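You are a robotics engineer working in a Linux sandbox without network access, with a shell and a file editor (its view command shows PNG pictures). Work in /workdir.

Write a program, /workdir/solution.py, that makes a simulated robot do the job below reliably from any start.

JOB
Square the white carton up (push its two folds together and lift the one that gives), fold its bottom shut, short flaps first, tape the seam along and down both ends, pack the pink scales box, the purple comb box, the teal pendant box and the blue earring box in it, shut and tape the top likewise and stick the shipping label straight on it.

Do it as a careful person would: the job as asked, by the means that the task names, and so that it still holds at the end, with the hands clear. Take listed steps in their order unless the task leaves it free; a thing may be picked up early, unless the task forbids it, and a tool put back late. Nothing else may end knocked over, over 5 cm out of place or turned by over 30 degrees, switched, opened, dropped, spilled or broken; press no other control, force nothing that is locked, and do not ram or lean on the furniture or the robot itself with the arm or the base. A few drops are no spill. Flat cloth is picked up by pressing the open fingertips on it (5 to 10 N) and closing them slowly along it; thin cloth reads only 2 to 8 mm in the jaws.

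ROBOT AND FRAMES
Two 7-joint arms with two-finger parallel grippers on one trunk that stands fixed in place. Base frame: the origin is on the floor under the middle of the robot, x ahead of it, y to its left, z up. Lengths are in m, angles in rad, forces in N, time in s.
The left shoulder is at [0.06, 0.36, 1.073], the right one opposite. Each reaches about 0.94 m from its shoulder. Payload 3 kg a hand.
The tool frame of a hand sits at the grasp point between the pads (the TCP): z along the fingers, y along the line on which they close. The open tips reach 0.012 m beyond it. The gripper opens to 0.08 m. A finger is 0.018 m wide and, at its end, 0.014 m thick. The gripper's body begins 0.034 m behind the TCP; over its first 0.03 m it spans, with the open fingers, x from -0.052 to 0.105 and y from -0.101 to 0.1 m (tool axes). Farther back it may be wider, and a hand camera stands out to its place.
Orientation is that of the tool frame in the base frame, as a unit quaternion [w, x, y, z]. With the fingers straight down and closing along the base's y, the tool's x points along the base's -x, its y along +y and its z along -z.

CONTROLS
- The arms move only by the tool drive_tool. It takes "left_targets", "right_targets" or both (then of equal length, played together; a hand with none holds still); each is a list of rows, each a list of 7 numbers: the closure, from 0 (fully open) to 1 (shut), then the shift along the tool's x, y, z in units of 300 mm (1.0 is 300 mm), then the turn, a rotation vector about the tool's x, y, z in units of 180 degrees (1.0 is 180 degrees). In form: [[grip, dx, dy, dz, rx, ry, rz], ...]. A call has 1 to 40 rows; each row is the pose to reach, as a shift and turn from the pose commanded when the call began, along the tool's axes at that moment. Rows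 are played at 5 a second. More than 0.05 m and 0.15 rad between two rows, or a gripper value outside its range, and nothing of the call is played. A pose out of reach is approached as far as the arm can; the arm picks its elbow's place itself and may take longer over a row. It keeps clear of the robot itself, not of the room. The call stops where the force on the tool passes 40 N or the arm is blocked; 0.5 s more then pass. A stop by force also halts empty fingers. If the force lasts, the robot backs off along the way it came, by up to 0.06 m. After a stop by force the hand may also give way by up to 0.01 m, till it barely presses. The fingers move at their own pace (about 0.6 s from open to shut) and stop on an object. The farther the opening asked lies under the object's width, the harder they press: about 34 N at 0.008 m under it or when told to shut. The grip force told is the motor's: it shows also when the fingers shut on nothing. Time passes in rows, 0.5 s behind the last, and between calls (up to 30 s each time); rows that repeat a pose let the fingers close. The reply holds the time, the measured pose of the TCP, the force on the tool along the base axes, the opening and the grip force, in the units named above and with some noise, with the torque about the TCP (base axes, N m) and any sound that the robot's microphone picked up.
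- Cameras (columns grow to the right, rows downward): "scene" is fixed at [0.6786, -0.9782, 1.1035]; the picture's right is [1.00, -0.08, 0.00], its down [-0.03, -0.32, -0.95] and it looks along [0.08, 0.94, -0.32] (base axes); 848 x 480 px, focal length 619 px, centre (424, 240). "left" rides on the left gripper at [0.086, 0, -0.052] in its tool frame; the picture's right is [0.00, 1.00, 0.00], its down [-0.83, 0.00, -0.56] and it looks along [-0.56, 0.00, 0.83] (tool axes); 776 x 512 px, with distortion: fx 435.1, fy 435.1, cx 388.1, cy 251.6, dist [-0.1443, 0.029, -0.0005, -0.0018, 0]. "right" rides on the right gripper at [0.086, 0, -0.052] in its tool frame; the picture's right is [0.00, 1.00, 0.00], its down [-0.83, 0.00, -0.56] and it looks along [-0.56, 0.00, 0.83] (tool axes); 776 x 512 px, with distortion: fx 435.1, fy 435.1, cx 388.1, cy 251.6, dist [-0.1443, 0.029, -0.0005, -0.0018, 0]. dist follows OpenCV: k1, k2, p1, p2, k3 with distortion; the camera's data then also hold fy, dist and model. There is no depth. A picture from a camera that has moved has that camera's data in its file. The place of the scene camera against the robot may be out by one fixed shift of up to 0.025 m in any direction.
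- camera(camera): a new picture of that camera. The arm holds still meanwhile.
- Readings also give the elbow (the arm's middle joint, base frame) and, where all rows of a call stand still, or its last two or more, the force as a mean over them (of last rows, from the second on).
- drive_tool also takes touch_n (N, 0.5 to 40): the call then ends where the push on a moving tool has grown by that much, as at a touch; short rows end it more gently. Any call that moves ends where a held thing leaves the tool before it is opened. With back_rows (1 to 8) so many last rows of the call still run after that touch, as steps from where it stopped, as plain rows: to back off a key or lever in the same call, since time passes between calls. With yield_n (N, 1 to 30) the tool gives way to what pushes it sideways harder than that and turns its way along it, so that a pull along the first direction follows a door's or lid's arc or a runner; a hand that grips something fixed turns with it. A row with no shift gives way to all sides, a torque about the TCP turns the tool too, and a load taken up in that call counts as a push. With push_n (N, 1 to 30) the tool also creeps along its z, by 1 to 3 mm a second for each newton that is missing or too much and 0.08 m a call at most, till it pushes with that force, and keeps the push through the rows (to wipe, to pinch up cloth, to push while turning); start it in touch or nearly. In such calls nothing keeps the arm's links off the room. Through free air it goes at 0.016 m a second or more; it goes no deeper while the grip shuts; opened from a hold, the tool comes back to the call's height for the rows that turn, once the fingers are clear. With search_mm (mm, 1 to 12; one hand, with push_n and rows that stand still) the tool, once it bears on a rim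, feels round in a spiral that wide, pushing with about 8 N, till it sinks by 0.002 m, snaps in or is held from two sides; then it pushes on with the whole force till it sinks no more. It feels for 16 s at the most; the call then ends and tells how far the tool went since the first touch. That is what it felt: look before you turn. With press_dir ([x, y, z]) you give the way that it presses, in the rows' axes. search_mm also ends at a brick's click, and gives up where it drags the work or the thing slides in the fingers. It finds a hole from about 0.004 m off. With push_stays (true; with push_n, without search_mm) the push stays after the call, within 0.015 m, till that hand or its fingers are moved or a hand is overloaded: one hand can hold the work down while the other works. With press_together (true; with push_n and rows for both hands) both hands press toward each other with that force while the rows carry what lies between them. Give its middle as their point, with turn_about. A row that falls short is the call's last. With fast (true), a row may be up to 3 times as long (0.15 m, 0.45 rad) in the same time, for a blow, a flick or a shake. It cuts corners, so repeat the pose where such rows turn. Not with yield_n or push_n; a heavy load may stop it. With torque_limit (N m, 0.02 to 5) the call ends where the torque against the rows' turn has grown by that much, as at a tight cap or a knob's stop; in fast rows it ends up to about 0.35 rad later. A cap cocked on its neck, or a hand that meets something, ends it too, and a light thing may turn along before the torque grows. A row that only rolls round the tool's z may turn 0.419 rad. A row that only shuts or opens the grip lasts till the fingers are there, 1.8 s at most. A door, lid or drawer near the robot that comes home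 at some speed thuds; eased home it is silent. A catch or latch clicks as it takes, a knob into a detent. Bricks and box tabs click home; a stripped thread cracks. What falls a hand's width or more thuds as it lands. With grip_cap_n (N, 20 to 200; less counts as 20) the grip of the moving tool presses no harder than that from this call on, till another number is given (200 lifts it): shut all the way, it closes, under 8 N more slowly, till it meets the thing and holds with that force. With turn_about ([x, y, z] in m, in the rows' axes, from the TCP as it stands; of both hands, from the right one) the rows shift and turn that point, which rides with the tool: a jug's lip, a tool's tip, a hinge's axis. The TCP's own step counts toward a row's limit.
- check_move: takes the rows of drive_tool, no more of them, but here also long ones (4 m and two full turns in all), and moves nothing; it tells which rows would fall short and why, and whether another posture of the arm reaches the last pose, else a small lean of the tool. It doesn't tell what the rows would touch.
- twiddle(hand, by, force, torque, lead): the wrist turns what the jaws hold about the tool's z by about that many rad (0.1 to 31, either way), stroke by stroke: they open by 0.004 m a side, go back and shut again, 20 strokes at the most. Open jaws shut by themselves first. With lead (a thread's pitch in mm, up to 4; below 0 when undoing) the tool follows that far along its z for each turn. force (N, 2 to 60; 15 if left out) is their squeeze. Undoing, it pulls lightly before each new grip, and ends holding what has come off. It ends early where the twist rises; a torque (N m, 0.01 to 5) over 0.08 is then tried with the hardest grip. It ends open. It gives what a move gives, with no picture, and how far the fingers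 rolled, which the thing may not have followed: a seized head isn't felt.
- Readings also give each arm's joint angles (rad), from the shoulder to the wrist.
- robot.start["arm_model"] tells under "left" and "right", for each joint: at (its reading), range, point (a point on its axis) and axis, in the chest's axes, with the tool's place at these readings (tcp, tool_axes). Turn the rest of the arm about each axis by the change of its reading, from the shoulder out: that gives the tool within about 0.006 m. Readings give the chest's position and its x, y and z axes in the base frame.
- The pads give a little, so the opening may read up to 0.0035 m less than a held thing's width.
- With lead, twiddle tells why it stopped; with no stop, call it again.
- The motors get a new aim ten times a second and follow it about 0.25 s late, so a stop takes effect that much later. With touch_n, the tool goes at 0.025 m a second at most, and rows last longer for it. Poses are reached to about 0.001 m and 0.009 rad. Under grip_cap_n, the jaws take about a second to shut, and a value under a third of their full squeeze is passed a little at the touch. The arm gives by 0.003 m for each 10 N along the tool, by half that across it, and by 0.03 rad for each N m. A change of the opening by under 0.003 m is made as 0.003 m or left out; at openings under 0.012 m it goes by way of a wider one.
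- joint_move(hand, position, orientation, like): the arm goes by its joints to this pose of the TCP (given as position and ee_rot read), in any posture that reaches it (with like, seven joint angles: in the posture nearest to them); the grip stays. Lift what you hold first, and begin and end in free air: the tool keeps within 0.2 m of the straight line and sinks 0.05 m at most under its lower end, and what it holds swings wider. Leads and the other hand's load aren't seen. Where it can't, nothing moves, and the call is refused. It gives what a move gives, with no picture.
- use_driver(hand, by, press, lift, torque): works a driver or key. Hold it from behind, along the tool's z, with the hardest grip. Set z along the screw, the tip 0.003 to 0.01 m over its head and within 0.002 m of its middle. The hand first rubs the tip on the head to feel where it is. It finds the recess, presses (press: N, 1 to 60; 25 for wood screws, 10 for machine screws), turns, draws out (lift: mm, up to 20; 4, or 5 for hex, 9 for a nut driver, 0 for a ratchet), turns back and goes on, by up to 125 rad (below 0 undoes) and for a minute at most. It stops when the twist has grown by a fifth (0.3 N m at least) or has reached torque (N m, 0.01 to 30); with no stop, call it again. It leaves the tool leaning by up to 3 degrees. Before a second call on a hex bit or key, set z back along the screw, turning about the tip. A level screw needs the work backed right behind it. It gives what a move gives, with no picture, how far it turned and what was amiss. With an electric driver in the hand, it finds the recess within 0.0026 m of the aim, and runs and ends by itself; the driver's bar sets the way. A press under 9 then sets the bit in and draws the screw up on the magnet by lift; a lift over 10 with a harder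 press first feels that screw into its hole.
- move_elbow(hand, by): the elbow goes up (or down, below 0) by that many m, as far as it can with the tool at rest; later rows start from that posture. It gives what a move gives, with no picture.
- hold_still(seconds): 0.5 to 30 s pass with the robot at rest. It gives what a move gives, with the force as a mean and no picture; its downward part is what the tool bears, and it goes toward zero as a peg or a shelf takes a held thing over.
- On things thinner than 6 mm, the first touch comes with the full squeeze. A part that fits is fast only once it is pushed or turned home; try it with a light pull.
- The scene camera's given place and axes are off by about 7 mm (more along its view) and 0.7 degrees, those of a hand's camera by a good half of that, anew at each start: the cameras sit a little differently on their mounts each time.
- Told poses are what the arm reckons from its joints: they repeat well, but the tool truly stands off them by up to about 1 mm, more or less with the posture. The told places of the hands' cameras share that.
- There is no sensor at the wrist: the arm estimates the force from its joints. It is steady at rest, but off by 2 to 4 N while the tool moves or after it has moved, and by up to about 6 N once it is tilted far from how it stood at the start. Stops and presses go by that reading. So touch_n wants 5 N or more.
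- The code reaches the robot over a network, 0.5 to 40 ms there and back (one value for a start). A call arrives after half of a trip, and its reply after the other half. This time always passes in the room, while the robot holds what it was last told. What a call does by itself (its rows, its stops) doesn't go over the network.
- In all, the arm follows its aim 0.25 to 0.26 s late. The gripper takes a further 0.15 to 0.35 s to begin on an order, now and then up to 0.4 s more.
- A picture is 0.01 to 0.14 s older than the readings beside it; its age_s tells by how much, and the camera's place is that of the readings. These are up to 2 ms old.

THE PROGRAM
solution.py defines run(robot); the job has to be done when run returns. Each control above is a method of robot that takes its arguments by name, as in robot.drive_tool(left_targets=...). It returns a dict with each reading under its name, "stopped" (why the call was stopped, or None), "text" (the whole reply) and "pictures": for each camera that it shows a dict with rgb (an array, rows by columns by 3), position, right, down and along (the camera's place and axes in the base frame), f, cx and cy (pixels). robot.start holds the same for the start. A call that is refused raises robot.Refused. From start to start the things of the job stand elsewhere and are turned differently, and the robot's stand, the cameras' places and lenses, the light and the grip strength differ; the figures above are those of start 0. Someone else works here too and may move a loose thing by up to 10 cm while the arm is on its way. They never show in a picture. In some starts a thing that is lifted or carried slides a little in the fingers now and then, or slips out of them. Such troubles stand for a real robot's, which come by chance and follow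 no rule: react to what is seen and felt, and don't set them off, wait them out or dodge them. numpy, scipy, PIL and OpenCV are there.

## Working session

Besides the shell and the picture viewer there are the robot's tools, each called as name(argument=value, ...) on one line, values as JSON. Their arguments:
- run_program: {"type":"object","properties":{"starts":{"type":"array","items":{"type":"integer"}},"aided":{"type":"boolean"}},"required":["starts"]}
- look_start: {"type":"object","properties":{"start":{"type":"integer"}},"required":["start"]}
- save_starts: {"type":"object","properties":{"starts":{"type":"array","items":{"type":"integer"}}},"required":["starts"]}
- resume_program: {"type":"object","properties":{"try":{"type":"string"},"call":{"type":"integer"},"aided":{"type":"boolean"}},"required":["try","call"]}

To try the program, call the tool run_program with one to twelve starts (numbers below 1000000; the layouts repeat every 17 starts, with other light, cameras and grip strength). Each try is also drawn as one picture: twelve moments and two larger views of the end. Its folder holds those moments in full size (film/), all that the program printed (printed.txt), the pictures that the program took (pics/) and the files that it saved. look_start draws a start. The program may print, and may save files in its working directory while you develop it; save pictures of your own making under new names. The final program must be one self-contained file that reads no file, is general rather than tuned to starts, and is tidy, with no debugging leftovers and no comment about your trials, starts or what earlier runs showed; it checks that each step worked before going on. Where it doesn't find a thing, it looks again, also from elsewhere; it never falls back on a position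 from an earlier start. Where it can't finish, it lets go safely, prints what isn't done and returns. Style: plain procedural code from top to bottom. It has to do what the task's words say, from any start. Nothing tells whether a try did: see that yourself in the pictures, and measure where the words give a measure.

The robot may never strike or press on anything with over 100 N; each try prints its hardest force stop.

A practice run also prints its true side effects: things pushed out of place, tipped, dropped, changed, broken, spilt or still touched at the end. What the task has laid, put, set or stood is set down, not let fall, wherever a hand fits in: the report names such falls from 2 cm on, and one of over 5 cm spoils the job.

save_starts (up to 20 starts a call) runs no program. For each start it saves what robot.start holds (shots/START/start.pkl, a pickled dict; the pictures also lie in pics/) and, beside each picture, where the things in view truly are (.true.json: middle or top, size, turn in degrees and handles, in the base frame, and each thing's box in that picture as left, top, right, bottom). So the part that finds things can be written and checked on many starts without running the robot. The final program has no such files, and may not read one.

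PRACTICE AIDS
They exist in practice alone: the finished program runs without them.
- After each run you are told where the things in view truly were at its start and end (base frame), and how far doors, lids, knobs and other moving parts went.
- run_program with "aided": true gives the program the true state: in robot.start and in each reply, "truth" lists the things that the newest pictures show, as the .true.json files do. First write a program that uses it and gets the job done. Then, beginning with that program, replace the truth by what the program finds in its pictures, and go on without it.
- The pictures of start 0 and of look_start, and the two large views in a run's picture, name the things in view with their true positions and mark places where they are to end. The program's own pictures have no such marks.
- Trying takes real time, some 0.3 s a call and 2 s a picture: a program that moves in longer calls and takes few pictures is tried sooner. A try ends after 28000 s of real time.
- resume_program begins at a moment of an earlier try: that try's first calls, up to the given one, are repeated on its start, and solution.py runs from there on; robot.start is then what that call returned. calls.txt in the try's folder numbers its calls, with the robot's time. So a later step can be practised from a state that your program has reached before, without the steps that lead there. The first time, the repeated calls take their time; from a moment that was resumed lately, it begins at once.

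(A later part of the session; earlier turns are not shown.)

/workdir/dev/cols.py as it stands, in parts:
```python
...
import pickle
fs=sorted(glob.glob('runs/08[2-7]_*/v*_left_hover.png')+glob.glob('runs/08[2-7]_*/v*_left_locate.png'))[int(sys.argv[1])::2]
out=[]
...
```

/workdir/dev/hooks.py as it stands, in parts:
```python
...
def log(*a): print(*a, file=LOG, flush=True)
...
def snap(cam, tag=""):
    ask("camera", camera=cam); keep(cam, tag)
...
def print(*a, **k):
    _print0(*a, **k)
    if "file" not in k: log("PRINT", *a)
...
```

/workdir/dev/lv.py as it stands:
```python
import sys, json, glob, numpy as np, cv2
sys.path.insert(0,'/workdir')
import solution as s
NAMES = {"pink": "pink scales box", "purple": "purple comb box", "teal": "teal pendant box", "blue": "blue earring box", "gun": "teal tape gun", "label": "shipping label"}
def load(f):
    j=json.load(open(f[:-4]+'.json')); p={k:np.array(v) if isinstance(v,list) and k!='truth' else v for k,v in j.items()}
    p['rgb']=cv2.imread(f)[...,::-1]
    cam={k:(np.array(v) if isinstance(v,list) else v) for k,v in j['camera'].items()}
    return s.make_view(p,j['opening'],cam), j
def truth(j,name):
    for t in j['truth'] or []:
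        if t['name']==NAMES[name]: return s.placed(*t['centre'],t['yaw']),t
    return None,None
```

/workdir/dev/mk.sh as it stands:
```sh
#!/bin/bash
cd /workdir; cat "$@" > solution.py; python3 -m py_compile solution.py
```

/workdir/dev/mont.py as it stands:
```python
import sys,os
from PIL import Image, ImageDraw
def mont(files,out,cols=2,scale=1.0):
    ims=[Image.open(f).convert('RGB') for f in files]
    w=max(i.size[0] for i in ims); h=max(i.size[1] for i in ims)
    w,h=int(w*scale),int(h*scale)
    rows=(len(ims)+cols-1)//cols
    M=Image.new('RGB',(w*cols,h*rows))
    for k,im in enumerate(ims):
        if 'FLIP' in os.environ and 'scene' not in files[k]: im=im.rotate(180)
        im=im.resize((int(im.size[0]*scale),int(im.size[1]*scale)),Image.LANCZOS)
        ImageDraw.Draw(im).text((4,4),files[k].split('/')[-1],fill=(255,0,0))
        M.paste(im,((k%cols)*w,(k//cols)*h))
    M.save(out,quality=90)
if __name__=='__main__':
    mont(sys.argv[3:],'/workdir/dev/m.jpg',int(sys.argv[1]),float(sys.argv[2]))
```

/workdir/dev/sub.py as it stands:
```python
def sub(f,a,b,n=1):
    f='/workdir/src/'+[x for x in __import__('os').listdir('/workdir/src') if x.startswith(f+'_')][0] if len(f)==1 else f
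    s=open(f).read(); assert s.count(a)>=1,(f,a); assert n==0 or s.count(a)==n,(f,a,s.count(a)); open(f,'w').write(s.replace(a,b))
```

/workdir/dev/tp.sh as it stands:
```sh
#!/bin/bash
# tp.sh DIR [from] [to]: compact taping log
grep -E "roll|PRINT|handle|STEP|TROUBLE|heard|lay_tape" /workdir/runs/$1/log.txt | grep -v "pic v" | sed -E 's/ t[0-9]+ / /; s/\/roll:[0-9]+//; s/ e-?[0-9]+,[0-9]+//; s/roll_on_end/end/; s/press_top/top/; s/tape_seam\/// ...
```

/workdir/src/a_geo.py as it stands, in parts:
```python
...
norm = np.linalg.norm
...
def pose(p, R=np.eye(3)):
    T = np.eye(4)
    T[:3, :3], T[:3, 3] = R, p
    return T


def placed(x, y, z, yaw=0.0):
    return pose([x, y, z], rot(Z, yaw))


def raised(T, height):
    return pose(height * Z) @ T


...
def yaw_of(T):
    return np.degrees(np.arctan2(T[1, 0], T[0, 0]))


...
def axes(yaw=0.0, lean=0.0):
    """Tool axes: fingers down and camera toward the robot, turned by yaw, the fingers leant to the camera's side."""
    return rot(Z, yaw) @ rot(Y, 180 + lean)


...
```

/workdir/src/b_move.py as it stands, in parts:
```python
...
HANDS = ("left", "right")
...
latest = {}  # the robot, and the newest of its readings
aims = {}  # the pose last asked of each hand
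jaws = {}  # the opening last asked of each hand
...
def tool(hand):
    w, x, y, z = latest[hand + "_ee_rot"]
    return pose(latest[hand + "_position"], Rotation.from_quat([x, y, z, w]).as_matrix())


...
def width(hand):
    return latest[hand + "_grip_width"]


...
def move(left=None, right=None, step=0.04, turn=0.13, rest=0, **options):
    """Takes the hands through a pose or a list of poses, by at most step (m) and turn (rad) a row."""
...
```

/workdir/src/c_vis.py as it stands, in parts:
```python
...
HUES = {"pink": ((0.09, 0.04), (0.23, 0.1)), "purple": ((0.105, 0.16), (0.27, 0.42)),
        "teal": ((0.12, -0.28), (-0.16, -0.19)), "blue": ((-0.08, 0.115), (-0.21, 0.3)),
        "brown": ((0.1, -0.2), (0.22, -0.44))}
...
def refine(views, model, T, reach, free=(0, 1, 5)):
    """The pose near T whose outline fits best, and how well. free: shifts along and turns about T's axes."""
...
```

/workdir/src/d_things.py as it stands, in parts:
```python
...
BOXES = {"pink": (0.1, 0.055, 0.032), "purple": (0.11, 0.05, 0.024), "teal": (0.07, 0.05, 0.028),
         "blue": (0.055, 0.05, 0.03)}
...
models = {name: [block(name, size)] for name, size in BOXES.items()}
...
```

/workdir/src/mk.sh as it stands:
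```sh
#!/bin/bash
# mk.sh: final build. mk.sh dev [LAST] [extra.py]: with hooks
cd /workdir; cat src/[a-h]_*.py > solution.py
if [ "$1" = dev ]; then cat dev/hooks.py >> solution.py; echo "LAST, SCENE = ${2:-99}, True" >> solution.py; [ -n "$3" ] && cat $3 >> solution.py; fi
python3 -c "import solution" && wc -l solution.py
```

View /workdir/dev/m.jpg

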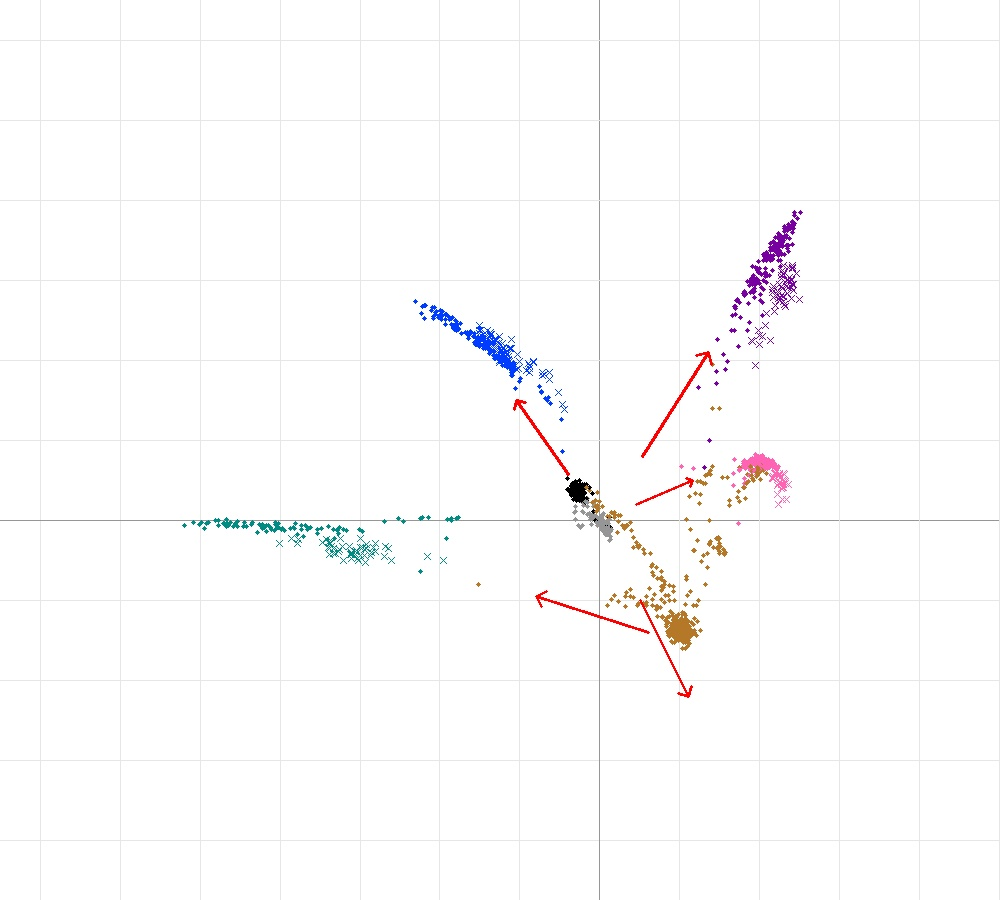

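```bash
cd /workdir; cat > dev/boxreg.py <<'E'
import sys; sys.path.insert(0,'/workdir/dev')
from lv import *
import pickle
VAR={'blue':[((-0.08,0.115),(-0.21,0.3)),((0.02,0.09),(-0.08,0.22)),((0.05,0.04),(-0.05,0.19)),((0.08,0.0),(-0.01,0.15))],
     'purple':[((0.105,0.16),(0.27,0.42)),((0.16,0.12),(0.3,0.32)),((0.2,0.14),(0.29,0.29))],
     'pink':[s.HUES['pink'],((0.14,0.0),(0.28,0.05))],'teal':[s.HUES['teal']]}
fs=sorted(glob.glob('runs/08[2-7]_*/v*_left_hover.png')+glob.glob('runs/08[2-7]_*/v*_left_locate.png'))[int(sys.argv[1])::2]
out=[]
for f in fs:
    v,j=load(f); c=j['camera']; u,w=v['red']-c['red'],v['yellow']-c['yellow']
    for name,size in s.BOXES.items():
        T,t=truth(j,name)
        if T is None or t['tilt'] not in (0,180) or T[2,3]>0.76: continue
        if s.norm(T[:2,3]-v['tool'][:2,3])>0.06: continue
        row=[]
        for begin,full in VAR[name]:
            (a,b),du,dv=np.subtract(full,begin),u-begin[0],w-begin[1]
            v[name]=np.clip((du*a+dv*b-1.5*abs(du*b-dv*a))/(a*a+b*b),0,1)+0*v['black']
            R,fit=s.refine([v],s.models[name],T@s.placed(.002,-.002,0,2),0.005)
            wrong=s.refine([v],s.models[name],T@s.placed(0,0,0,90),0.005)[1] if name=='blue' else 0
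            row.append([s.norm(R[:2,3]-T[:2,3])*1000,abs((s.yaw_of(R)-t['yaw']+90)%180-90),fit,fit-wrong])
        out.append((f,name,np.array(row)))
pickle.dump(out,open('dev/br%s.pkl'%sys.argv[1],'wb'))
E
time (python3 -W ignore dev/boxreg.py 0 & python3 -W ignore dev/boxreg.py 1; wait); cat > /tmp/c.py <<'E'
import pickle,numpy as np
o=pickle.load(open('dev/br0.pkl','rb'))+pickle.load(open('dev/br1.pkl','rb'))
np.set_printoptions(precision=2,suppress=True,linewidth=200)
for name in ('blue','purple','pink','teal'):
  for kind in ('hover','locate'):
    A=np.array([r for f,n,r in o if n==name and kind in f])
    for k in range(A.shape[1]):
        print(name,kind,len(A),k,'err',np.percentile(A[:,k,0],[50,95,100]),'ang',np.percentile(A[:,k,1],[95,100]),'fit',np.percentile(A[:,k,2],[0,5,50]),'wrong',(A[:,k,3]<0).sum())
E
python3 /tmp/c.py
```

```text
blue hover 89 0 err [ 1.36  2.57 12.51] ang [2.7  6.96] fit [0.13 0.51 0.96] wrong 1
blue hover 89 1 err [1.11 2.05 8.74] ang [1.51 1.73] fit [0.15 0.89 1.  ] wrong 1
blue hover 89 2 err [1.17 1.85 8.39] ang [1.37 1.56] fit [0.14 0.95 1.  ] wrong 0
blue hover 89 3 err [1.1  1.77 8.47] ang [1.04 1.49] fit [0.15 0.98 1.  ] wrong 1
blue locate 70 0 err [3.17 6.25 6.63] ang [2.83 4.6 ] fit [0.47 0.48 0.72] wrong 29
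blue locate 70 1 err [1.94 2.89 3.43] ang [1.96 2.41] fit [0.79 0.89 1.  ] wrong 0
blue locate 70 2 err [2.02 2.74 3.43] ang [1.22 1.49] fit [0.89 0.99 1.  ] wrong 0
blue locate 70 3 err [1.98 2.84 3.38] ang [0.96 1.06] fit [1. 1. 1.] wrong 0
purple hover 97 0 err [1.4  3.08 4.22] ang [0.86 1.03] fit [0.62 0.81 0.99] wrong 0
purple hover 97 1 err [1.06 2.67 3.9 ] ang [0.83 0.99] fit [0.72 0.76 0.99] wrong 0
purple hover 97 2 err [1.13 3.1  3.77] ang [0.84 1.  ] fit [0.71 0.75 0.99] wrong 0
purple locate 94 0 err [1.48 3.33 4.09] ang [1.01 1.54] fit [0.7  0.73 1.  ] wrong 0
purple locate 94 1 err [1.32 2.91 3.41] ang [0.79 0.99] fit [0.97 0.99 1.  ] wrong 0
purple locate 94 2 err [1.3  2.88 3.4 ] ang [0.79 0.99] fit [0.95 1.   1.  ] wrong 0
pink hover 83 0 err [1.08 2.69 6.34] ang [1.  1.2] fit [0.71 0.86 1.  ] wrong 0
pink hover 83 1 err [ 0.99  4.11 10.96] ang [0.7  1.13] fit [0.71 0.92 1.  ] wrong 0
pink locate 82 0 err [1.48 2.76 3.38] ang [0.84 1.03] fit [0.71 0.76 1.  ] wrong 0
pink locate 82 1 err [1.36 2.73 3.54] ang [0.73 0.91] fit [0.43 0.94 1.  ] wrong 0
teal hover 48 0 err [0.93 2.15 2.64] ang [0.95 1.07] fit [0.8  0.85 1.  ] wrong 0
teal locate 45 0 err [1.33 2.6  4.22] ang [0.91 1.08] fit [0.99 1.   1.  ] wrong 0
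real	1m25.367s
user	2m39.721s
sys	0m1.691s
```

```bash
cd /workdir; PYTHONPATH=dev python3 - <<'E'
from sub import sub
sub('c', '"purple": ((0.105, 0.16), (0.27, 0.42))', '"purple": ((0.16, 0.12), (0.3, 0.32))')
sub('c', '"blue": ((-0.08, 0.115), (-0.21, 0.3))', '"blue": ((0.05, 0.04), (-0.05, 0.19))')
E
src/mk.sh dev; for s in 52 51; do echo == $s; grep -E "   handle|PRINT|STEP [37]" runs/087_start$s/log.txt | cut -c1-100; done; echo; for s in 47; do grep -B7 "PRINT" runs/087_start$s/log.txt | grep -v "pic v" | sed -E 's/ e-?[0-9]+,[0-9]+//' | cut -c1-130; done; python3 dev/near.py 'runs/087_*'; for f in 43 45 47 49 50 51 52; do python3 /tmp/st.py runs/087_start$f | sed 's/.*start//' | tr '\n' ' ' | sed 's/_left_seam_taped.png//g'; echo; done
```

```text
1372 solution.py
== 52
#### STEP 3 tape the bottom at call 83 t185 real 238
   handle [ -2.   0. -13.] 0.125 plate 13 [-49.  17.   6.]
   handle [ -2.   0. -11.] 0.22 plate 139 [-49.  18.  16.]
PRINT Laying the gun down, because the gun has slid in the fingers.
   handle [ -2.   0. -13.] 0.118 plate 13 [-47.  18.   6.]
   handle [ -2.   0. -10.] 0.225 plate 12 [-48.  18.  17.]
   handle [-2.  0. -9.] 0.241 plate 162 [-48.  17.  17.]
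PRINT Laying the gun down, because the gun has slid in the fingers.
   handle [ -2.   0. -15.] 0.115 plate 10 [-47.  18.   5.]
   handle [ -3.   0. -12.] 0.225 plate 139 [-47.  17.  15.]
PRINT Laying the gun down, because the gun has slid in the fingers.
   handle [ -2.   0. -13.] 0.129 plate 13 [-47.  17.   7.]
   handle [ -2.   0. -10.] 0.227 plate 12 [-48.  17.  16.]
   handle [-2.  0. -9.] 0.238 plate 23 [-49.  17.  16.]
#### STEP 7 tape the top at call 487 t1029 real 1194
   handle [ -2.   0. -13.] 0.125 plate 12 [-48.  18.   6.]
   handle [ -3.   0. -11.] 0.227 plate 146 [-48.  18.  16.]
PRINT Laying the gun down, because the gun has slid in the fingers.
   handle [ -2.   0. -14.] 0.117 plate 10 [-47.  18.   6.]
   handle [ -3.   0. -11.] 0.229 plate 147 [-47.  18.  15.]
PRINT Laying the gun down, because the gun has slid in the fingers.
   handle [ -2.   0. -13.] 0.123 plate 10 [-46.  17.   6.]
   handle [ -2.   0. -10.] 0.229 plate 147 [-47.  18.  16.]
PRINT Laying the gun down, because the gun has slid in the fingers.
   handle [ -2.   0. -13.] 0.132 plate 13 [-48.  18.   7.]
   handle [ -2.   0. -10.] 0.24 plate 159 [-48.  18.  16.]
PRINT Laying the gun down, because the gun has slid in the fingers.
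   handle [ -2.   0. -14.] 0.13 plate 15 [-48.  18.   5.]
   handle [ -3.   0. -12.] 0.24 plate 149 [-49.  17.  15.]
PRINT Laying the gun down, because the gun has slid in the fingers.
   handle [ -2.   0. -13.] 0.121 plate 10 [-46.  18.   7.]
   handle [ -2.   0. -10.] 0.225 plate 11 [-47.  18.  16.]
   handle [-2.  0. -9.] 0.23 plate 19 [-47.  17.  16.]
== 51
#### STEP 3 tape the bottom at call 112 t245 real 298
   handle [ -2.   0. -14.] 0.131 plate 9 [-46.  18.   6.]
   handle [ -2.   0. -16.] 0.111 plate 5 [-47.  18.   6.]
PRINT Laying the gun down, because the gun has slid in the fingers.
   handle [ -2.   0. -15.] 0.124 plate 7 [-45.  17.   4.]
PRINT Laying the gun down, because a held thing slipped out of the fingers.
   handle [ -2.   0. -13.] 0.133 plate 10 [-47.  17.   6.]
   handle [ -2.   0. -15.] 0.118 plate 7 [-47.  17.   7.]
   handle [ -2.   0. -14.] 0.125 plate 8 [-47.  18.   7.]
PRINT The tape gun is not back yet, because a held thing slipped out of the fingers.
#### STEP 7 tape the top at call 485 t1037 real 1170
   handle [ -2.   0. -15.] 0.127 plate 10 [-47.  18.   5.]
   handle [ -2.   0. -16.] 0.114 plate 6 [-46.  17.   5.]
PRINT Laying the gun down, because the gun has slid in the fingers.
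   handle [ -2.   0. -15.] 0.135 plate 10 [-47.  18.   5.]
PRINT Laying the gun down, because a held thing slipped out of the fingers.
   handle [ -2.   0. -15.] 0.132 plate 11 [-47.  18.   5.]
PRINT Laying the gun down, because a held thing slipped out of the fingers.
   handle [ -2.   0. -14.] 0.135 plate 8 [-45.  18.   6.]
   handle [ -2.   0. -16.] 0.115 plate 5 [-45.  18.   6.]
   handle [ -2.   0. -15.] 0.129 plate 7 [-46.  17.   7.]

     = gun[.433 -.154 .984] y-2.0 t91
171 t359 lay_tape/roll:1062 r[399, -155, 1039] F[-11, -2, -4] T1.10 w31.0
     = C[.643 -.05 .876] y-179.0 t90 Bb=90 fb=90 lb=92 lw=92 rb=90; gun[.455 -.152 .999] y-4.0 t89
172 t361 lay_tape/roll:1062 r[413, -155, 1050] F[-14, -2, -1] T1.18 w31.5
     = C[.644 -.048 .876] y-178.0 t90 Bb=90 fb=90 lb=92 lw=92 rb=90; gun[.465 -.151 1.004] y-5.0 t89
173 t362 lay_tape/roll:1062 r[425, -153, 1058] F[-16, -2, 5] T1.22 w32.3
     = gun[.472 -.15 1.008] y-7.0 t88
PRINT Laying the gun down, because the gun catches on the carton.
--
     = purple[.65 -.135 .789] y-90.0 t4; teal[.653 -.174 .815] y-89.0 t4; blue[.651 -.102 .816] y91.0 t4; gun[.455 -.148 .917] y-2
811 t1653 lay_tape/roll:1062 r[412, -154, 967] F[-10, -1, -4] T1.08 w30.7
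     = C[.65 -.049 .792] y1.0 t90 Bb=90 Bt=90 ft=90 lt=92 lw=92 rb=90 rt=93; purple[.653 -.134 .789] y-89.0 t4; teal[.656 -.173 .8
812 t1654 lay_tape/roll:1062 r[424, -152, 976] F[-13, -1, 2] T1.22 w31.2
     = teal[.657 -.173 .815] y-88.0 t4; gun[.472 -.146 .926] y-2.0 t89
813 t1656 lay_tape/roll:1062 r[437, -151, 982] F[-15, 0, 4] T1.24 w32.5
     = purple[.654 -.134 .789] y-89.0 t4; gun[.48 -.144 .928] y-1.0 t90
PRINT Laying the gun down, because the gun catches on the carton.
--
     = C[.652 -.05 .792] y1.0 t90 Bb=90 Bt=90 ft=90 lt=92 lw=92 rt=93; gun[.467 -.15 .925] y-3.0 t89
918 t1869 lay_tape/roll:1062 r[425, -154, 976] F[-13, -2, 0] T1.21 w29.7
     = gun[.474 -.148 .928] y-3.0 t89
919 t1870 lay_tape/roll:1062 r[438, -153, 982] F[-11, -2, 3] T1.06 w31.0
     = gun[.482 -.147 .93] y-2.0 t89
920 t1872 lay_tape/roll:1062 r[451, -151, 989] F[-17, -2, 8] T1.10 w32.0
     = gun[.49 -.145 .934] y-4.0 t89
PRINT Laying the gun down, because the gun catches on the carton.
087_start43 223 n 12 x 367 372 z 1052 T0 0.00 dT 0.64 0.77 0.66 0.61 0.73 Fx 0 -6 w 23.1 rip 1100100 gunyaw 2.0 cut ['236'] 235
087_start43 472 n 11 x 365 369 z 966 T0 0.04 dT 0.62 0.60 0.70 0.65 0.73 Fx 1 -6 w 23.0 rip 11011 gunyaw 2.0 cut ['484'] 483
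087_start44 195 n 7 x 368 367 z 1051 T0 0.31 dT 0.53 0.42 0.41 0.64 0.69 Fx -4 -8 w 22.1 rip 1010 gunyaw 2.0 cut ['203'] 202
087_start45 165 n 10 x 367 371 z 1049 T0 0.37 dT 0.65 0.74 0.76 0.63 0.67 Fx 1 -7 w 22.0 rip 11010 gunyaw 2.0 cut ['176'] 175
087_start45 437 n 9 x 367 370 z 965 T0 0.25 dT 0.61 0.66 0.75 0.79 0.80 Fx 1 -6 w 22.0 rip 11011 gunyaw 0.0 cut ['447'] 446
087_start47 149 n 22 x 358 370 z 1057 T0 0.49 dT 0.71 0.63 0.61 0.53 0.69 Fx -1 -5 w 31.0 rip 00000 gunyaw -2.0 cut [] 171
087_start47 258 n 21 x 360 371 z 1055 T0 0.70 dT 0.43 0.45 0.44 0.54 0.34 Fx -3 -4 w 30.7 rip 0000 gunyaw 0.0 cut ['279'] 279
087_start47 381 n 17 x 360 362 z 1055 T0 0.60 dT 0.54 0.44 0.51 0.46 0.48 Fx -1 -4 w 29.3 rip 10100 gunyaw -1.0 cut ['398'] 398
087_start47 666 n 21 x 353 363 z 974 T0 0.52 dT 0.52 0.70 0.55 0.69 0.59 Fx -2 -5 w 30.0 rip 0000 gunyaw -1.0 cut [] 687
087_start47 788 n 22 x 356 368 z 975 T0 0.49 dT 0.74 0.60 0.83 0.66 0.68 Fx -1 -5 w 30.5 rip 00000 gunyaw -2.0 cut [] 810
087_start47 897 n 19 x 361 368 z 976 T0 0.64 dT 0.55 0.47 0.52 0.54 0.41 Fx -1 -4 w 29.0 rip 000000 gunyaw -2.0 cut [] 916
087_start47 1002 n 18 x 367 370 z 970 T0 0.61 dT 0.58 0.51 0.59 0.50 0.53 Fx -2 -6 w 29.5 rip 10111 gunyaw 1.0 cut ['1021'] 1020
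087_start49 163 n 15 x 364 370 z 1052 T0 0.34 dT 0.94 0.89 0.81 0.84 0.83 Fx 0 -5 w 25.2 rip 11010 gunyaw 4.0 cut ['179'] 178
087_start49 399 n 12 x 358 363 z 969 T0 0.51 dT 0.64 0.62 0.63 0.62 0.70 Fx 0 -5 w 23.6 rip 11011 gunyaw 2.0 cut ['412'] 411
087_start50 144 n 9 x 371 374 z 1050 T0 -0.52 dT 0.79 0.65 0.74 1.00 0.99 Fx -2 -8 w 22.3 rip 11010 gunyaw 2.0 cut ['154'] 153
087_start50 401 n 10 x 366 371 z 967 T0 -0.25 dT 0.67 0.72 0.63 0.73 0.77 Fx -1 -8 w 22.3 rip 11011 gunyaw 1.0 cut ['412'] 411
087_start51 273 n 8 x 370 370 z 1049 T0 0.36 dT 0.30 0.34 0.28 0.43 0.49 Fx -3 -11 w 22.4 rip 110010 gunyaw 3.0 cut ['282'] 281
087_start51 719 n 10 x 369 371 z 966 T0 -0.01 dT 0.75 0.86 0.83 0.69 0.80 Fx -2 -9 w 22.8 rip 11011 gunyaw 1.0 cut ['730'] 729
087_start52 295 n 16 x 366 368 z 1050 T0 0.13 dT 0.63 0.70 0.56 0.59 0.66 Fx 1 -3 w 27.6 rip 1101000 gunyaw 3.0 cut ['312'] 311
087_start52 768 n 19 x 361 366 z 969 T0 0.35 dT 0.56 0.45 0.43 0.59 0.54 Fx 1 -4 w 28.8 rip 00100000110 gunyaw 1.0 cut ['788'] 787
43/v027 [0.0, 0.0, 0.0] 43/v040 [1.0, 1.0, 1.0] 43/v084 [1.0, 1.0, 1.0] 
45/v029 [1.0, 1.0, 1.0] 45/v078 [1.0, 1.0, 1.0] 
47/v027 [1.0, 0.0, 1.0] 47/v042 [1.0, 0.0, 1.0] 47/v055 [1.0, 1.0, 1.0] 47/v108 [0.0, 0.0, 0.0] 47/v121 [0.78, 0.0, 0.5] 47/v134 [0.78, 0.0, 0.5] 47/v147 [1.0, 1.0, 1.0] 
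49/v029 [1.0, 1.0, 1.0] 49/v070 [1.0, 1.0, 1.0] 
50/v027 [1.0, 1.0, 1.0] 50/v074 [1.0, 1.0, 1.0] 
51/v031 [0.02, 0.0, 0.0] 51/v044 [0.02, 0.0, 0.0] 51/v061 [1.0, 1.0, 1.0] 51/v110 [0.0, 0.0, 0.0] 51/v123 [0.0, 0.0, 0.0] 51/v136 [0.0, 0.0, 0.0] 51/v149 [1.0, 1.0, 1.0] 
52/v025 [0.05, 0.0, 0.0] 52/v040 [0.12, 0.0, 0.0] 52/v051 [0.03, 0.0, 0.0] 52/v064 [1.0, 1.0, 1.0] 52/v105 [0.0, 0.0, 0.0] 52/v116 [0.0, 0.0, 0.0] 52/v127 [0.0, 0.0, 0.0] 52/v138 [0.0, 0.0, 0.0] 52/v149 [0.0, 0.0, 0.0] 52/v162 [1.0, 1.0, 1.0] 
```

```bash
cd /workdir; python3 dev/mont.py 3 0.55 $(ls runs/087_start52/v*see_handle.png | head -3) $(ls runs/087_start51/v*see_handle.png | head -3); cat > dev/x_near.py <<'E'
def run(robot):
    latest.update(robot.start, robot=robot)
    for hand in HANDS: aims[hand], jaws[hand] = tool(hand), 0.08
    jaws["right"] = 0
    snap("scene", "a")
    print(tool("right").round(4).tolist(), width("right"), [t for t in latest["truth"] if "gun" in t["name"] or t["name"] in ("white carton", "white carton back wall")])
    move(left=[raised(aims["left"], 0.03), pose([0.6, 0.1, 1.0], axes(-90, -35))])
    move(left=pose([0.50, 0.02, 0.93], axes(90, 56 + 34)))
    snap("left", "b")
E
src/mk.sh dev 99 dev/x_near.py; dev/tp.sh 087_start47 160 172
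```

```text
1381 solution.py
160 end r[370,-152,1057] F[-3,-1,-6] T0.79 w26.0
161 end r[370,-153,1057] F[-3,-1,-7] T0.78 w26.5
162 end r[371,-154,1057] F[-4,-1,-6] T0.93 w27.2
163 end r[370,-154,1057] F[-5,-1,-7] T1.06 w27.8
164 end r[370,-155,1057] F[-3,-1,-7] T1.07 w28.5
165 end r[370,-156,1057] F[-5,-2,-7] T1.20 w29.3
166 end r[370,-156,1046] F[-4,-2,-6] T0.99 w29.5
167 end r[370,-157,1045] F[-5,-1,-7] T1.12 w30.0
168 end r[370,-157,1035] F[-5,-2,-6] T1.10 w30.5
169 end r[370,-157,1024] F[-5,-2,-6] T1.02 w30.7
170 end r[370,-158,1013] F[-5,-2,-6] T1.18 w31.0
171 lay_tape r[399,-155,1039] F[-11,-2,-4] T1.10 w31.0
172 lay_tape r[413,-155,1050] F[-14,-2,-1] T1.18 w31.5
```

View /workdir/dev/m.jpg

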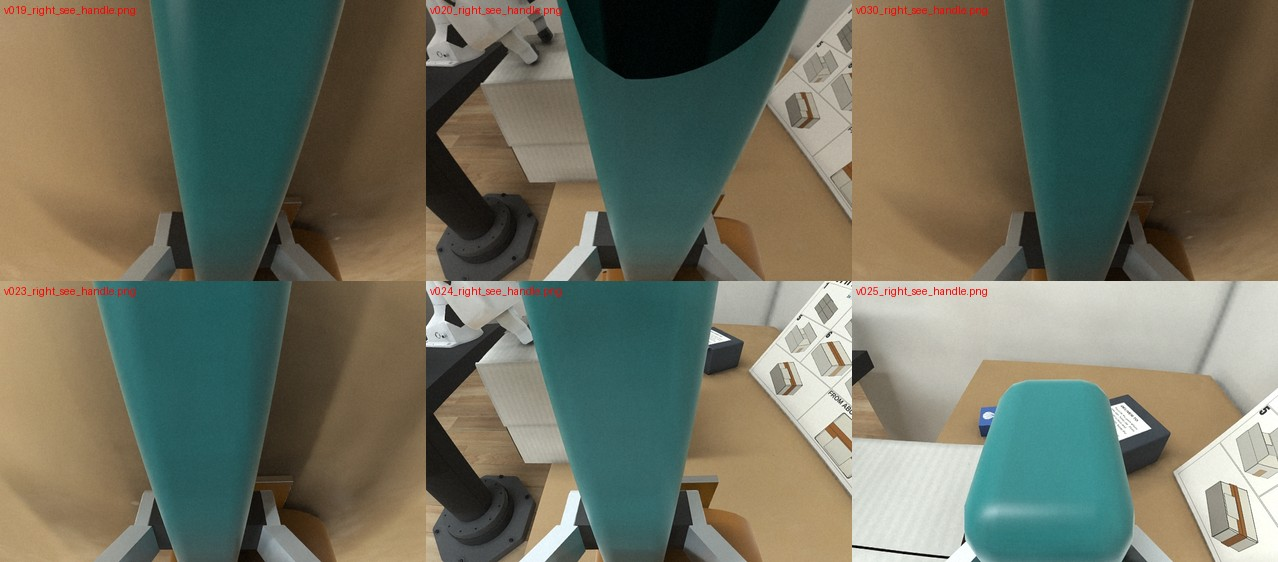

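resume_program(try="087_start47", call=168, aided=true)

```text
start 47: the program ran to its end; ended at 364 s after 4 calls; force stops 0; side effects: parcel gun is still touched; picture: runs/088_start47/film.png
truly, at the start (base frame, m): white carton middle [0.725, -0.165, 0.742], turned -90.0 degrees; pink scales box middle [0.59, 0.014, 0.756], turned 118.0 degrees; white carton inside top [0.68, -0.165, 0.828], turned -90.0 degrees; purple comb box middle [0.746, 0.038, 0.752], turned 99.0 degrees; teal pendant box middle [0.628, 0.268, 0.754], turned -136.0 degrees; blue earring box middle [0.609, 0.157, 0.755], turned -46.0 degrees; shipping label middle [0.83, 0.07, 0.815], turned -90.0 degrees; white carton back bottom flap middle [0.631, -0.335, 0.752], turned to 0.0 degrees (shut 90.0, open 0.0); white carton front bottom flap middle [0.631, -0.165, 0.742], turned to 0.0 degrees (shut 90.0, open 0.0); white carton left bottom flap middle [0.635, -0.13, 0.749], turned to 0.0 degrees (shut 90.0, open 0.0); white carton right bottom flap middle [0.635, -0.37, 0.745], turned to -0.0 degrees (shut 90.0, open 0.0); white carton back wall middle [0.725, -0.335, 0.752], turned to 178.0 degrees (shut 90.0, open 0.0); white carton left wall middle [0.725, -0.13, 0.749], turned to 2.0 degrees (shut 90.0, open 0.0); white carton right wall middle [0.725, -0.37, 0.745], turned to 2.0 degrees (shut 90.0, open 0.0); white carton back top flap middle [0.819, -0.335, 0.752], turned to 0.0 degrees (shut 90.0, open 0.0); white carton front top flap middle [0.819, -0.165, 0.742], turned to 0.0 degrees (shut 90.0, open 0.0)
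truly, at the end (base frame, m): white carton middle [0.647, -0.051, 0.876], turned -179.0 degrees; pink scales box middle [0.61, 0.072, 0.756], turned 143.0 degrees; white carton inside top [0.649, -0.138, 0.921], turned -179.0 degrees; purple comb box middle [0.746, 0.038, 0.752], turned 99.0 degrees; teal pendant box middle [0.628, 0.268, 0.754], turned -136.0 degrees; blue earring box middle [0.609, 0.157, 0.755], turned -46.0 degrees; teal tape gun middle [0.435, -0.154, 1.007], turned -3.0 degrees; white carton right wall middle [0.53, -0.14, 0.876], turned to 91.8 degrees (shut 90.0, open 0.0); white carton right bottom flap middle [0.573, -0.138, 0.923], turned to 90.0 degrees (shut 90.0, open 0.0); white carton front bottom flap middle [0.648, -0.094, 0.927], turned to 90.3 degrees (shut 90.0, open 0.0); white carton right top flap middle [0.53, -0.14, 0.787], turned to 0.0 degrees (shut 90.0, open 0.0); white carton front top flap middle [0.647, -0.051, 0.783], turned to 0.6 degrees (shut 90.0, open 0.0); white carton back bottom flap middle [0.655, -0.181, 0.927], turned to 89.9 degrees (shut 90.0, open 0.0); white carton back wall middle [0.656, -0.224, 0.876], turned to 88.2 degrees (shut 90.0, open 0.0); white carton back top flap middle [0.656, -0.224, 0.783], turned to 0.8 degrees (shut 90.0, open 0.0)
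truly, parts that move: white carton back bottom flap turns from 90 (shut) to 0 (open) degrees: 0 at the start, 0 to 89.9 on the way, 89.9 at the end; white carton front bottom flap turns from 90 (shut) to 0 (open) degrees: 0 at the start, 0 to 90.3 on the way, 90.3 at the end; white carton left bottom flap turns from 90 (shut) to 0 (open) degrees: 0 at the start, 0 to 161.2 on the way, 93.7 at the end; white carton right bottom flap turns from 90 (shut) to 0 (open) degrees: -0 at the start, -0 to 149.9 on the way, 90 at the end; white carton back wall turns from 90 (shut) to 0 (open) degrees: 178 at the start, 45 to 178 on the way, 88.2 at the end; white carton left wall turns from 90 (shut) to 0 (open) degrees: 2 at the start, 2 to 135 on the way, 91.8 at the end; white carton right wall turns from 90 (shut) to 0 (open) degrees: 2 at the start, 2 to 135 on the way, 91.8 at the end; white carton back top flap turns from 90 (shut) to 0 (open) degrees: 0 at the start, 0 to 0.8 on the way, 0.8 at the end
[[-0.9357, 0.3108, 0.1666, 0.3704], [0.1838, 0.0265, 0.9826, -0.1574], [0.301, 0.9501, -0.0819, 1.0343], [0.0, 0.0, 0.0, 1.0]] 0.0302 [{'name': 'white carton', 'centre': [0.643, -0.052, 0.876], 'size': [0.24, 0.101, 0.004], 'yaw': -179.0, 'tilt': 90, 'foot_top_z': [0.826, 0.927]}, {'name': 'teal tape gun', 'centre': [0.433, -0.154, 1.006], 'size': [0.307, 0.125, 0.058], 'yaw': -3.0, 'tilt': 90, 'foot_top_z': [0.86, 1.151], 'handles': [[0.35, -0.15, 1.052]]}, {'name': 'white carton back wall', 'centre': [0.651, -0.225, 0.876], 'moves': 'turns', 'axis': [0.0, 0.0, 1.0], 'pivot': [0.531, -0.225, 0.876], 'now': 88.2, 'shut_open': [90.0, 0.0]}]
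```

```bash
cd /workdir; python3 - <<'E'
import cv2,numpy as np
a=cv2.imread('runs/088_start47/v001_scene_a.png'); b=cv2.imread('runs/088_start47/v002_left_b.png')
a=cv2.resize(a[0:260,60:400],None,fx=2,fy=2,interpolation=cv2.INTER_CUBIC)[:512]
cv2.imwrite('dev/m.jpg',np.hstack([a,b]))
E
```

```text
(no output)
```

View /workdir/dev/m.jpg

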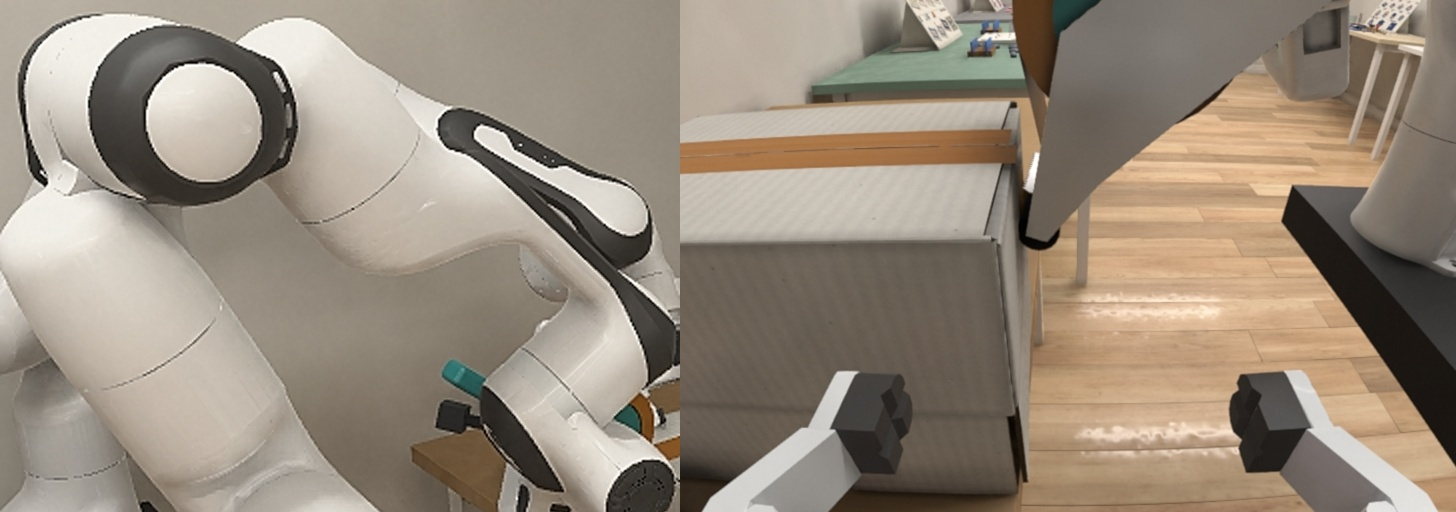

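```bash
cd /workdir; cat > dev/snd.py <<'E'
import sys,re,glob
# per pass: far end | top | near end | cut
for d in sorted(sum((glob.glob(a) for a in sys.argv[1:]),[])):
    cur=''
    for l in open(d+'/log.txt'):
        m=re.match(r'(\d+) t\d+ (roll_on_end|press_top|lay_tape)/roll\S* r\[(\d+), (-?\d+), (\d+)\] F\[(-?\d+), (-?\d+), (-?\d+)\].* w(\S+)',l)
        if m:
            if not cur: cur=d[5:]+' '+m[1]+' '
            k={'roll_on_end':'.','press_top':'_','lay_tape':'|'}[m[2]]
            cur+=k+'r'*l.count('rip')+'S'*l.count('snap')+'T'*l.count('thud'); w=m[9]
        elif cur and 'return_gun' in l: print(cur,w); cur=''
E
python3 dev/snd.py runs/087_start47 runs/086_start47 runs/085_start37 runs/087_start52 runs/087_start43 runs/084_start8; dev/tp.sh 087_start47 131 150; dev/tp.sh 087_start47 362 384
```

```text
084_start8 101 |...........r..r....r|______r|rr_rrr__rrr_|rrr|.........r....r.|S 26.7
084_start8 358 |......r....rS..r..|______r|rr_rrr_r_rrr|rr|.........r......r..r.rS||S 28.7
085_start37 133 |.........r.....r....|______|_rS__rrr_|rrr|................... 28.6
086_start47 109 |.............r.r...r|_____r|rr_rrr__rrr|rrr|....................|S 30.2
087_start43 127 |.......... 22.5
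087_start43 188 |.....r.r...r.r.|__________|rr_rrr__rrr_|rrr|......r.r...r..||S 23.7
087_start43 440 |.....r..r..r.|__________r|rr_rrr__rrr|rrr|......r..r..r.rS||S 23.3
087_start47 113 |................r.r..r|____r|rr_rrr__rrr|rrr|......................||| 32.3
087_start47 223 |................r..r.|___r|r_rrrr__rrr|rrr|.....................|S 30.7
087_start47 346 |...............r....r|____r_|rr_rrr_rrr|rrr|.............r..r..|S 29.3
087_start47 632 |............r......|___|_S__||.....................||||| 30.0
087_start47 755 |.............r...r..|___|_rrS__rr|rrr|......................|||| 32.5
087_start47 863 |.............r......|___|_S__||...................||||| 32.0
087_start47 967 |............r....rS.r..r|_____r|rr_rrr_rrrr|rr|.............r...r.rS.r||S 29.5
087_start52 259 |.........r...r..r|________r|rr_rrr__rrr_|rrr|........r...r..r...||S 27.8
087_start52 731 |......r.rS.rrSS.....rS..r.r.|_______r|r_rrr__rrr_|rrr|...........r......r.rS.|r|S 29.0
131 end r[833,-145,1088] F[3,-1,-8] T-0.48 w28.0 rip
132 end r[833,-145,1100] F[4,-1,-7] T-0.52 w28.0
133 end r[833,-145,1113] F[3,-1,-8] T-0.45 w28.3 rip
134 lay_tape r[738,-145,1152] F[0,-1,-6] T0.49 w22.0
135 top r[738,-145,1150] F[1,0,-6] T0.44 w22.0
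136 top r[737,-145,1148] F[0,-1,-4] T0.32 w22.0
137 top r[737,-145,1147] F[0,-1,-4] T0.27 w22.0
138 top r[738,-145,1147] F[-1,-2,3] T0.32 w22.0 rip
139 lay_tape r[697,-146,1146] F[2,-2,2] T-0.04 w22.0 rip,rip
140 lay_tape:1106 l[578,21,995] F[-1,1,-1] T-0.19 w63.5
141 lay_tape/grip:169 l[578,21,995] F[-1,1,-1] T-0.18 w79.5
142 lay_tape:1108 l[644,-76,955] F[1,2,1] T0.04 w79.5
143 lay_tape:1109 l[645,-76,943] F[-2,3,12] T0.00 w79.5
144 top r[557,-147,1126] F[0,-2,-2] T0.18 w22.0 rip,rip,rip
145 top r[557,-147,1125] F[-1,-2,1] T-0.27 w22.0
146 top r[476,-148,1112] F[0,-1,-1] T-0.17 w22.0 rip,rip,rip
147 lay_tape r[397,-149,1099] F[0,-1,-1] T-0.03 w22.0 rip,rip,rip
148 lay_tape r[355,-149,1058] F[-1,-2,-5] T0.59 w22.0
149 end r[358,-150,1057] F[-1,0,-9] T0.49 w22.0
150 end r[360,-149,1057] F[-3,-2,-6] T0.74 w22.0
362 end r[831,-148,1101] F[2,0,-7] T-0.43 w26.0
363 end r[831,-148,1100] F[4,-1,-7] T-0.45 w26.7
364 end r[831,-148,1101] F[3,-1,-7] T-0.55 w27.2
365 end r[831,-147,1113] F[3,-1,-9] T-0.51 w27.5 rip
366 lay_tape r[736,-147,1152] F[2,-1,-7] T0.50 w22.0
367 top r[736,-147,1150] F[-1,-1,-5] T0.41 w22.0
368 top r[736,-147,1148] F[-1,0,-6] T0.36 w22.0
369 top r[736,-147,1146] F[0,-2,-7] T0.42 w22.0
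370 top r[736,-147,1144] F[-2,-1,-4] T0.31 w22.0 rip
371 top r[736,-147,1144] F[-2,-1,1] T0.33 w22.0
372 lay_tape r[698,-147,1144] F[1,-1,0] T-0.01 w22.0 rip,rip
373 lay_tape:1106 l[578,22,995] F[0,1,0] T0.05 w63.5
374 lay_tape/grip:169 l[578,23,995] F[0,1,-1] T0.04 w79.5
375 lay_tape:1108 l[645,-75,955] F[2,2,0] T0.02 w79.5
376 lay_tape:1109 l[644,-76,944] F[-1,2,10] T0.07 w79.8
377 top r[559,-147,1124] F[1,-1,-2] T0.01 w22.0 rip,rip,rip
378 top r[477,-147,1111] F[-1,0,0] T-0.24 w22.0 rip,rip,rip
379 lay_tape r[398,-147,1098] F[1,-2,-2] T-0.24 w22.0 rip,rip,rip
380 lay_tape r[357,-146,1055] F[0,0,-6] T0.50 w22.0
381 end r[360,-146,1055] F[-1,-2,-6] T0.60 w22.0
382 end r[363,-146,1055] F[-3,-1,-8] T0.73 w22.2
383 end r[362,-146,1055] F[-2,-1,-7] T0.69 w22.5
384 end r[363,-147,1055] F[-2,-2,-8] T0.79 w22.7
```

```bash
cd /workdir; python3 - <<'E'
import pickle
d=pickle.load(open('/workdir/shots/0/start.pkl','rb'))
print(d['arm_model']['right'] if isinstance(d['arm_model'],dict) else d['arm_model'])
E
grep -m3 -B1 -A3 "grip_force" runs/087_start47/calls.txt | head -5; head -c 600 runs/087_start47/calls.txt
```

```text
{'at': [0.13509, -0.21502, 0.11938, 2.39058, 0.03089, 0.96377, 0.23387], 'range': [[-2.86234, 2.86234], [-1.72788, 1.72788], [-2.86234, 2.86234], [0.10472, 3.03687], [-2.86234, 2.86234], [-0.57596, 3.12414], [-3.64774, 2.07694]], 'point': [[0.06, -0.36, 0.0], [0.06, -0.36, 0.0], [-0.0068, -0.3691, 0.3087], [0.0712, -0.3486, 0.3262], [0.4233, -0.262, 0.1752], [0.4233, -0.262, 0.1752], [0.509, -0.2416, 0.0683]], 'axis': [[0.0, 0.0, 1.0], [-0.1346, 0.9909, 0.0], [-0.2114, -0.0287, 0.977], [-0.2489, 0.9682, -0.0254], [0.7995, 0.1906, -0.5697], [-0.2319, 0.9727, -0.0001], [0.0009, 0.0001, -1.0]], 'slides': [False, False, False, False, False, False, False], 'tcp':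 [0.5091, -0.2416, -0.0317], 'tool_axes': [[-1.0, -0.0002, -0.0009], [-0.0002, 1.0, 0.0001], [0.0009, 0.0001, -1.0]]}
1 2.3 s drive_tool
2 2.4 s camera
3 2.4 s camera
4 4.6 s drive_tool
5 4.6 s camera
6 4.7 s camera
7 15.1 s camera
8 22.6 s drive_tool
9 25.1 s drive_tool
10 25.2 s camera
11 27.3 s drive_tool
12 29.4 s drive_tool
13 33.5 s drive_tool
14 34.4 s drive_tool
15 37.2 s drive_tool
16 37.2 s camera
17 39.1 s drive_tool
18 42.6 s drive_tool
19 45.6 s drive_tool
20 48.3 s drive_tool
21 51.3 s drive_tool
22 53.3 s drive_tool
23 58.3 s drive_tool
24 62.4 s drive_tool
25 62.4 s camera
26 62.5 s camera
27 65.3 s drive_tool
28 66.2 s drive_tool
29 69.2 s joint_move
30 73.7 s drive_tool
31 73.7 s camera
32 7
```

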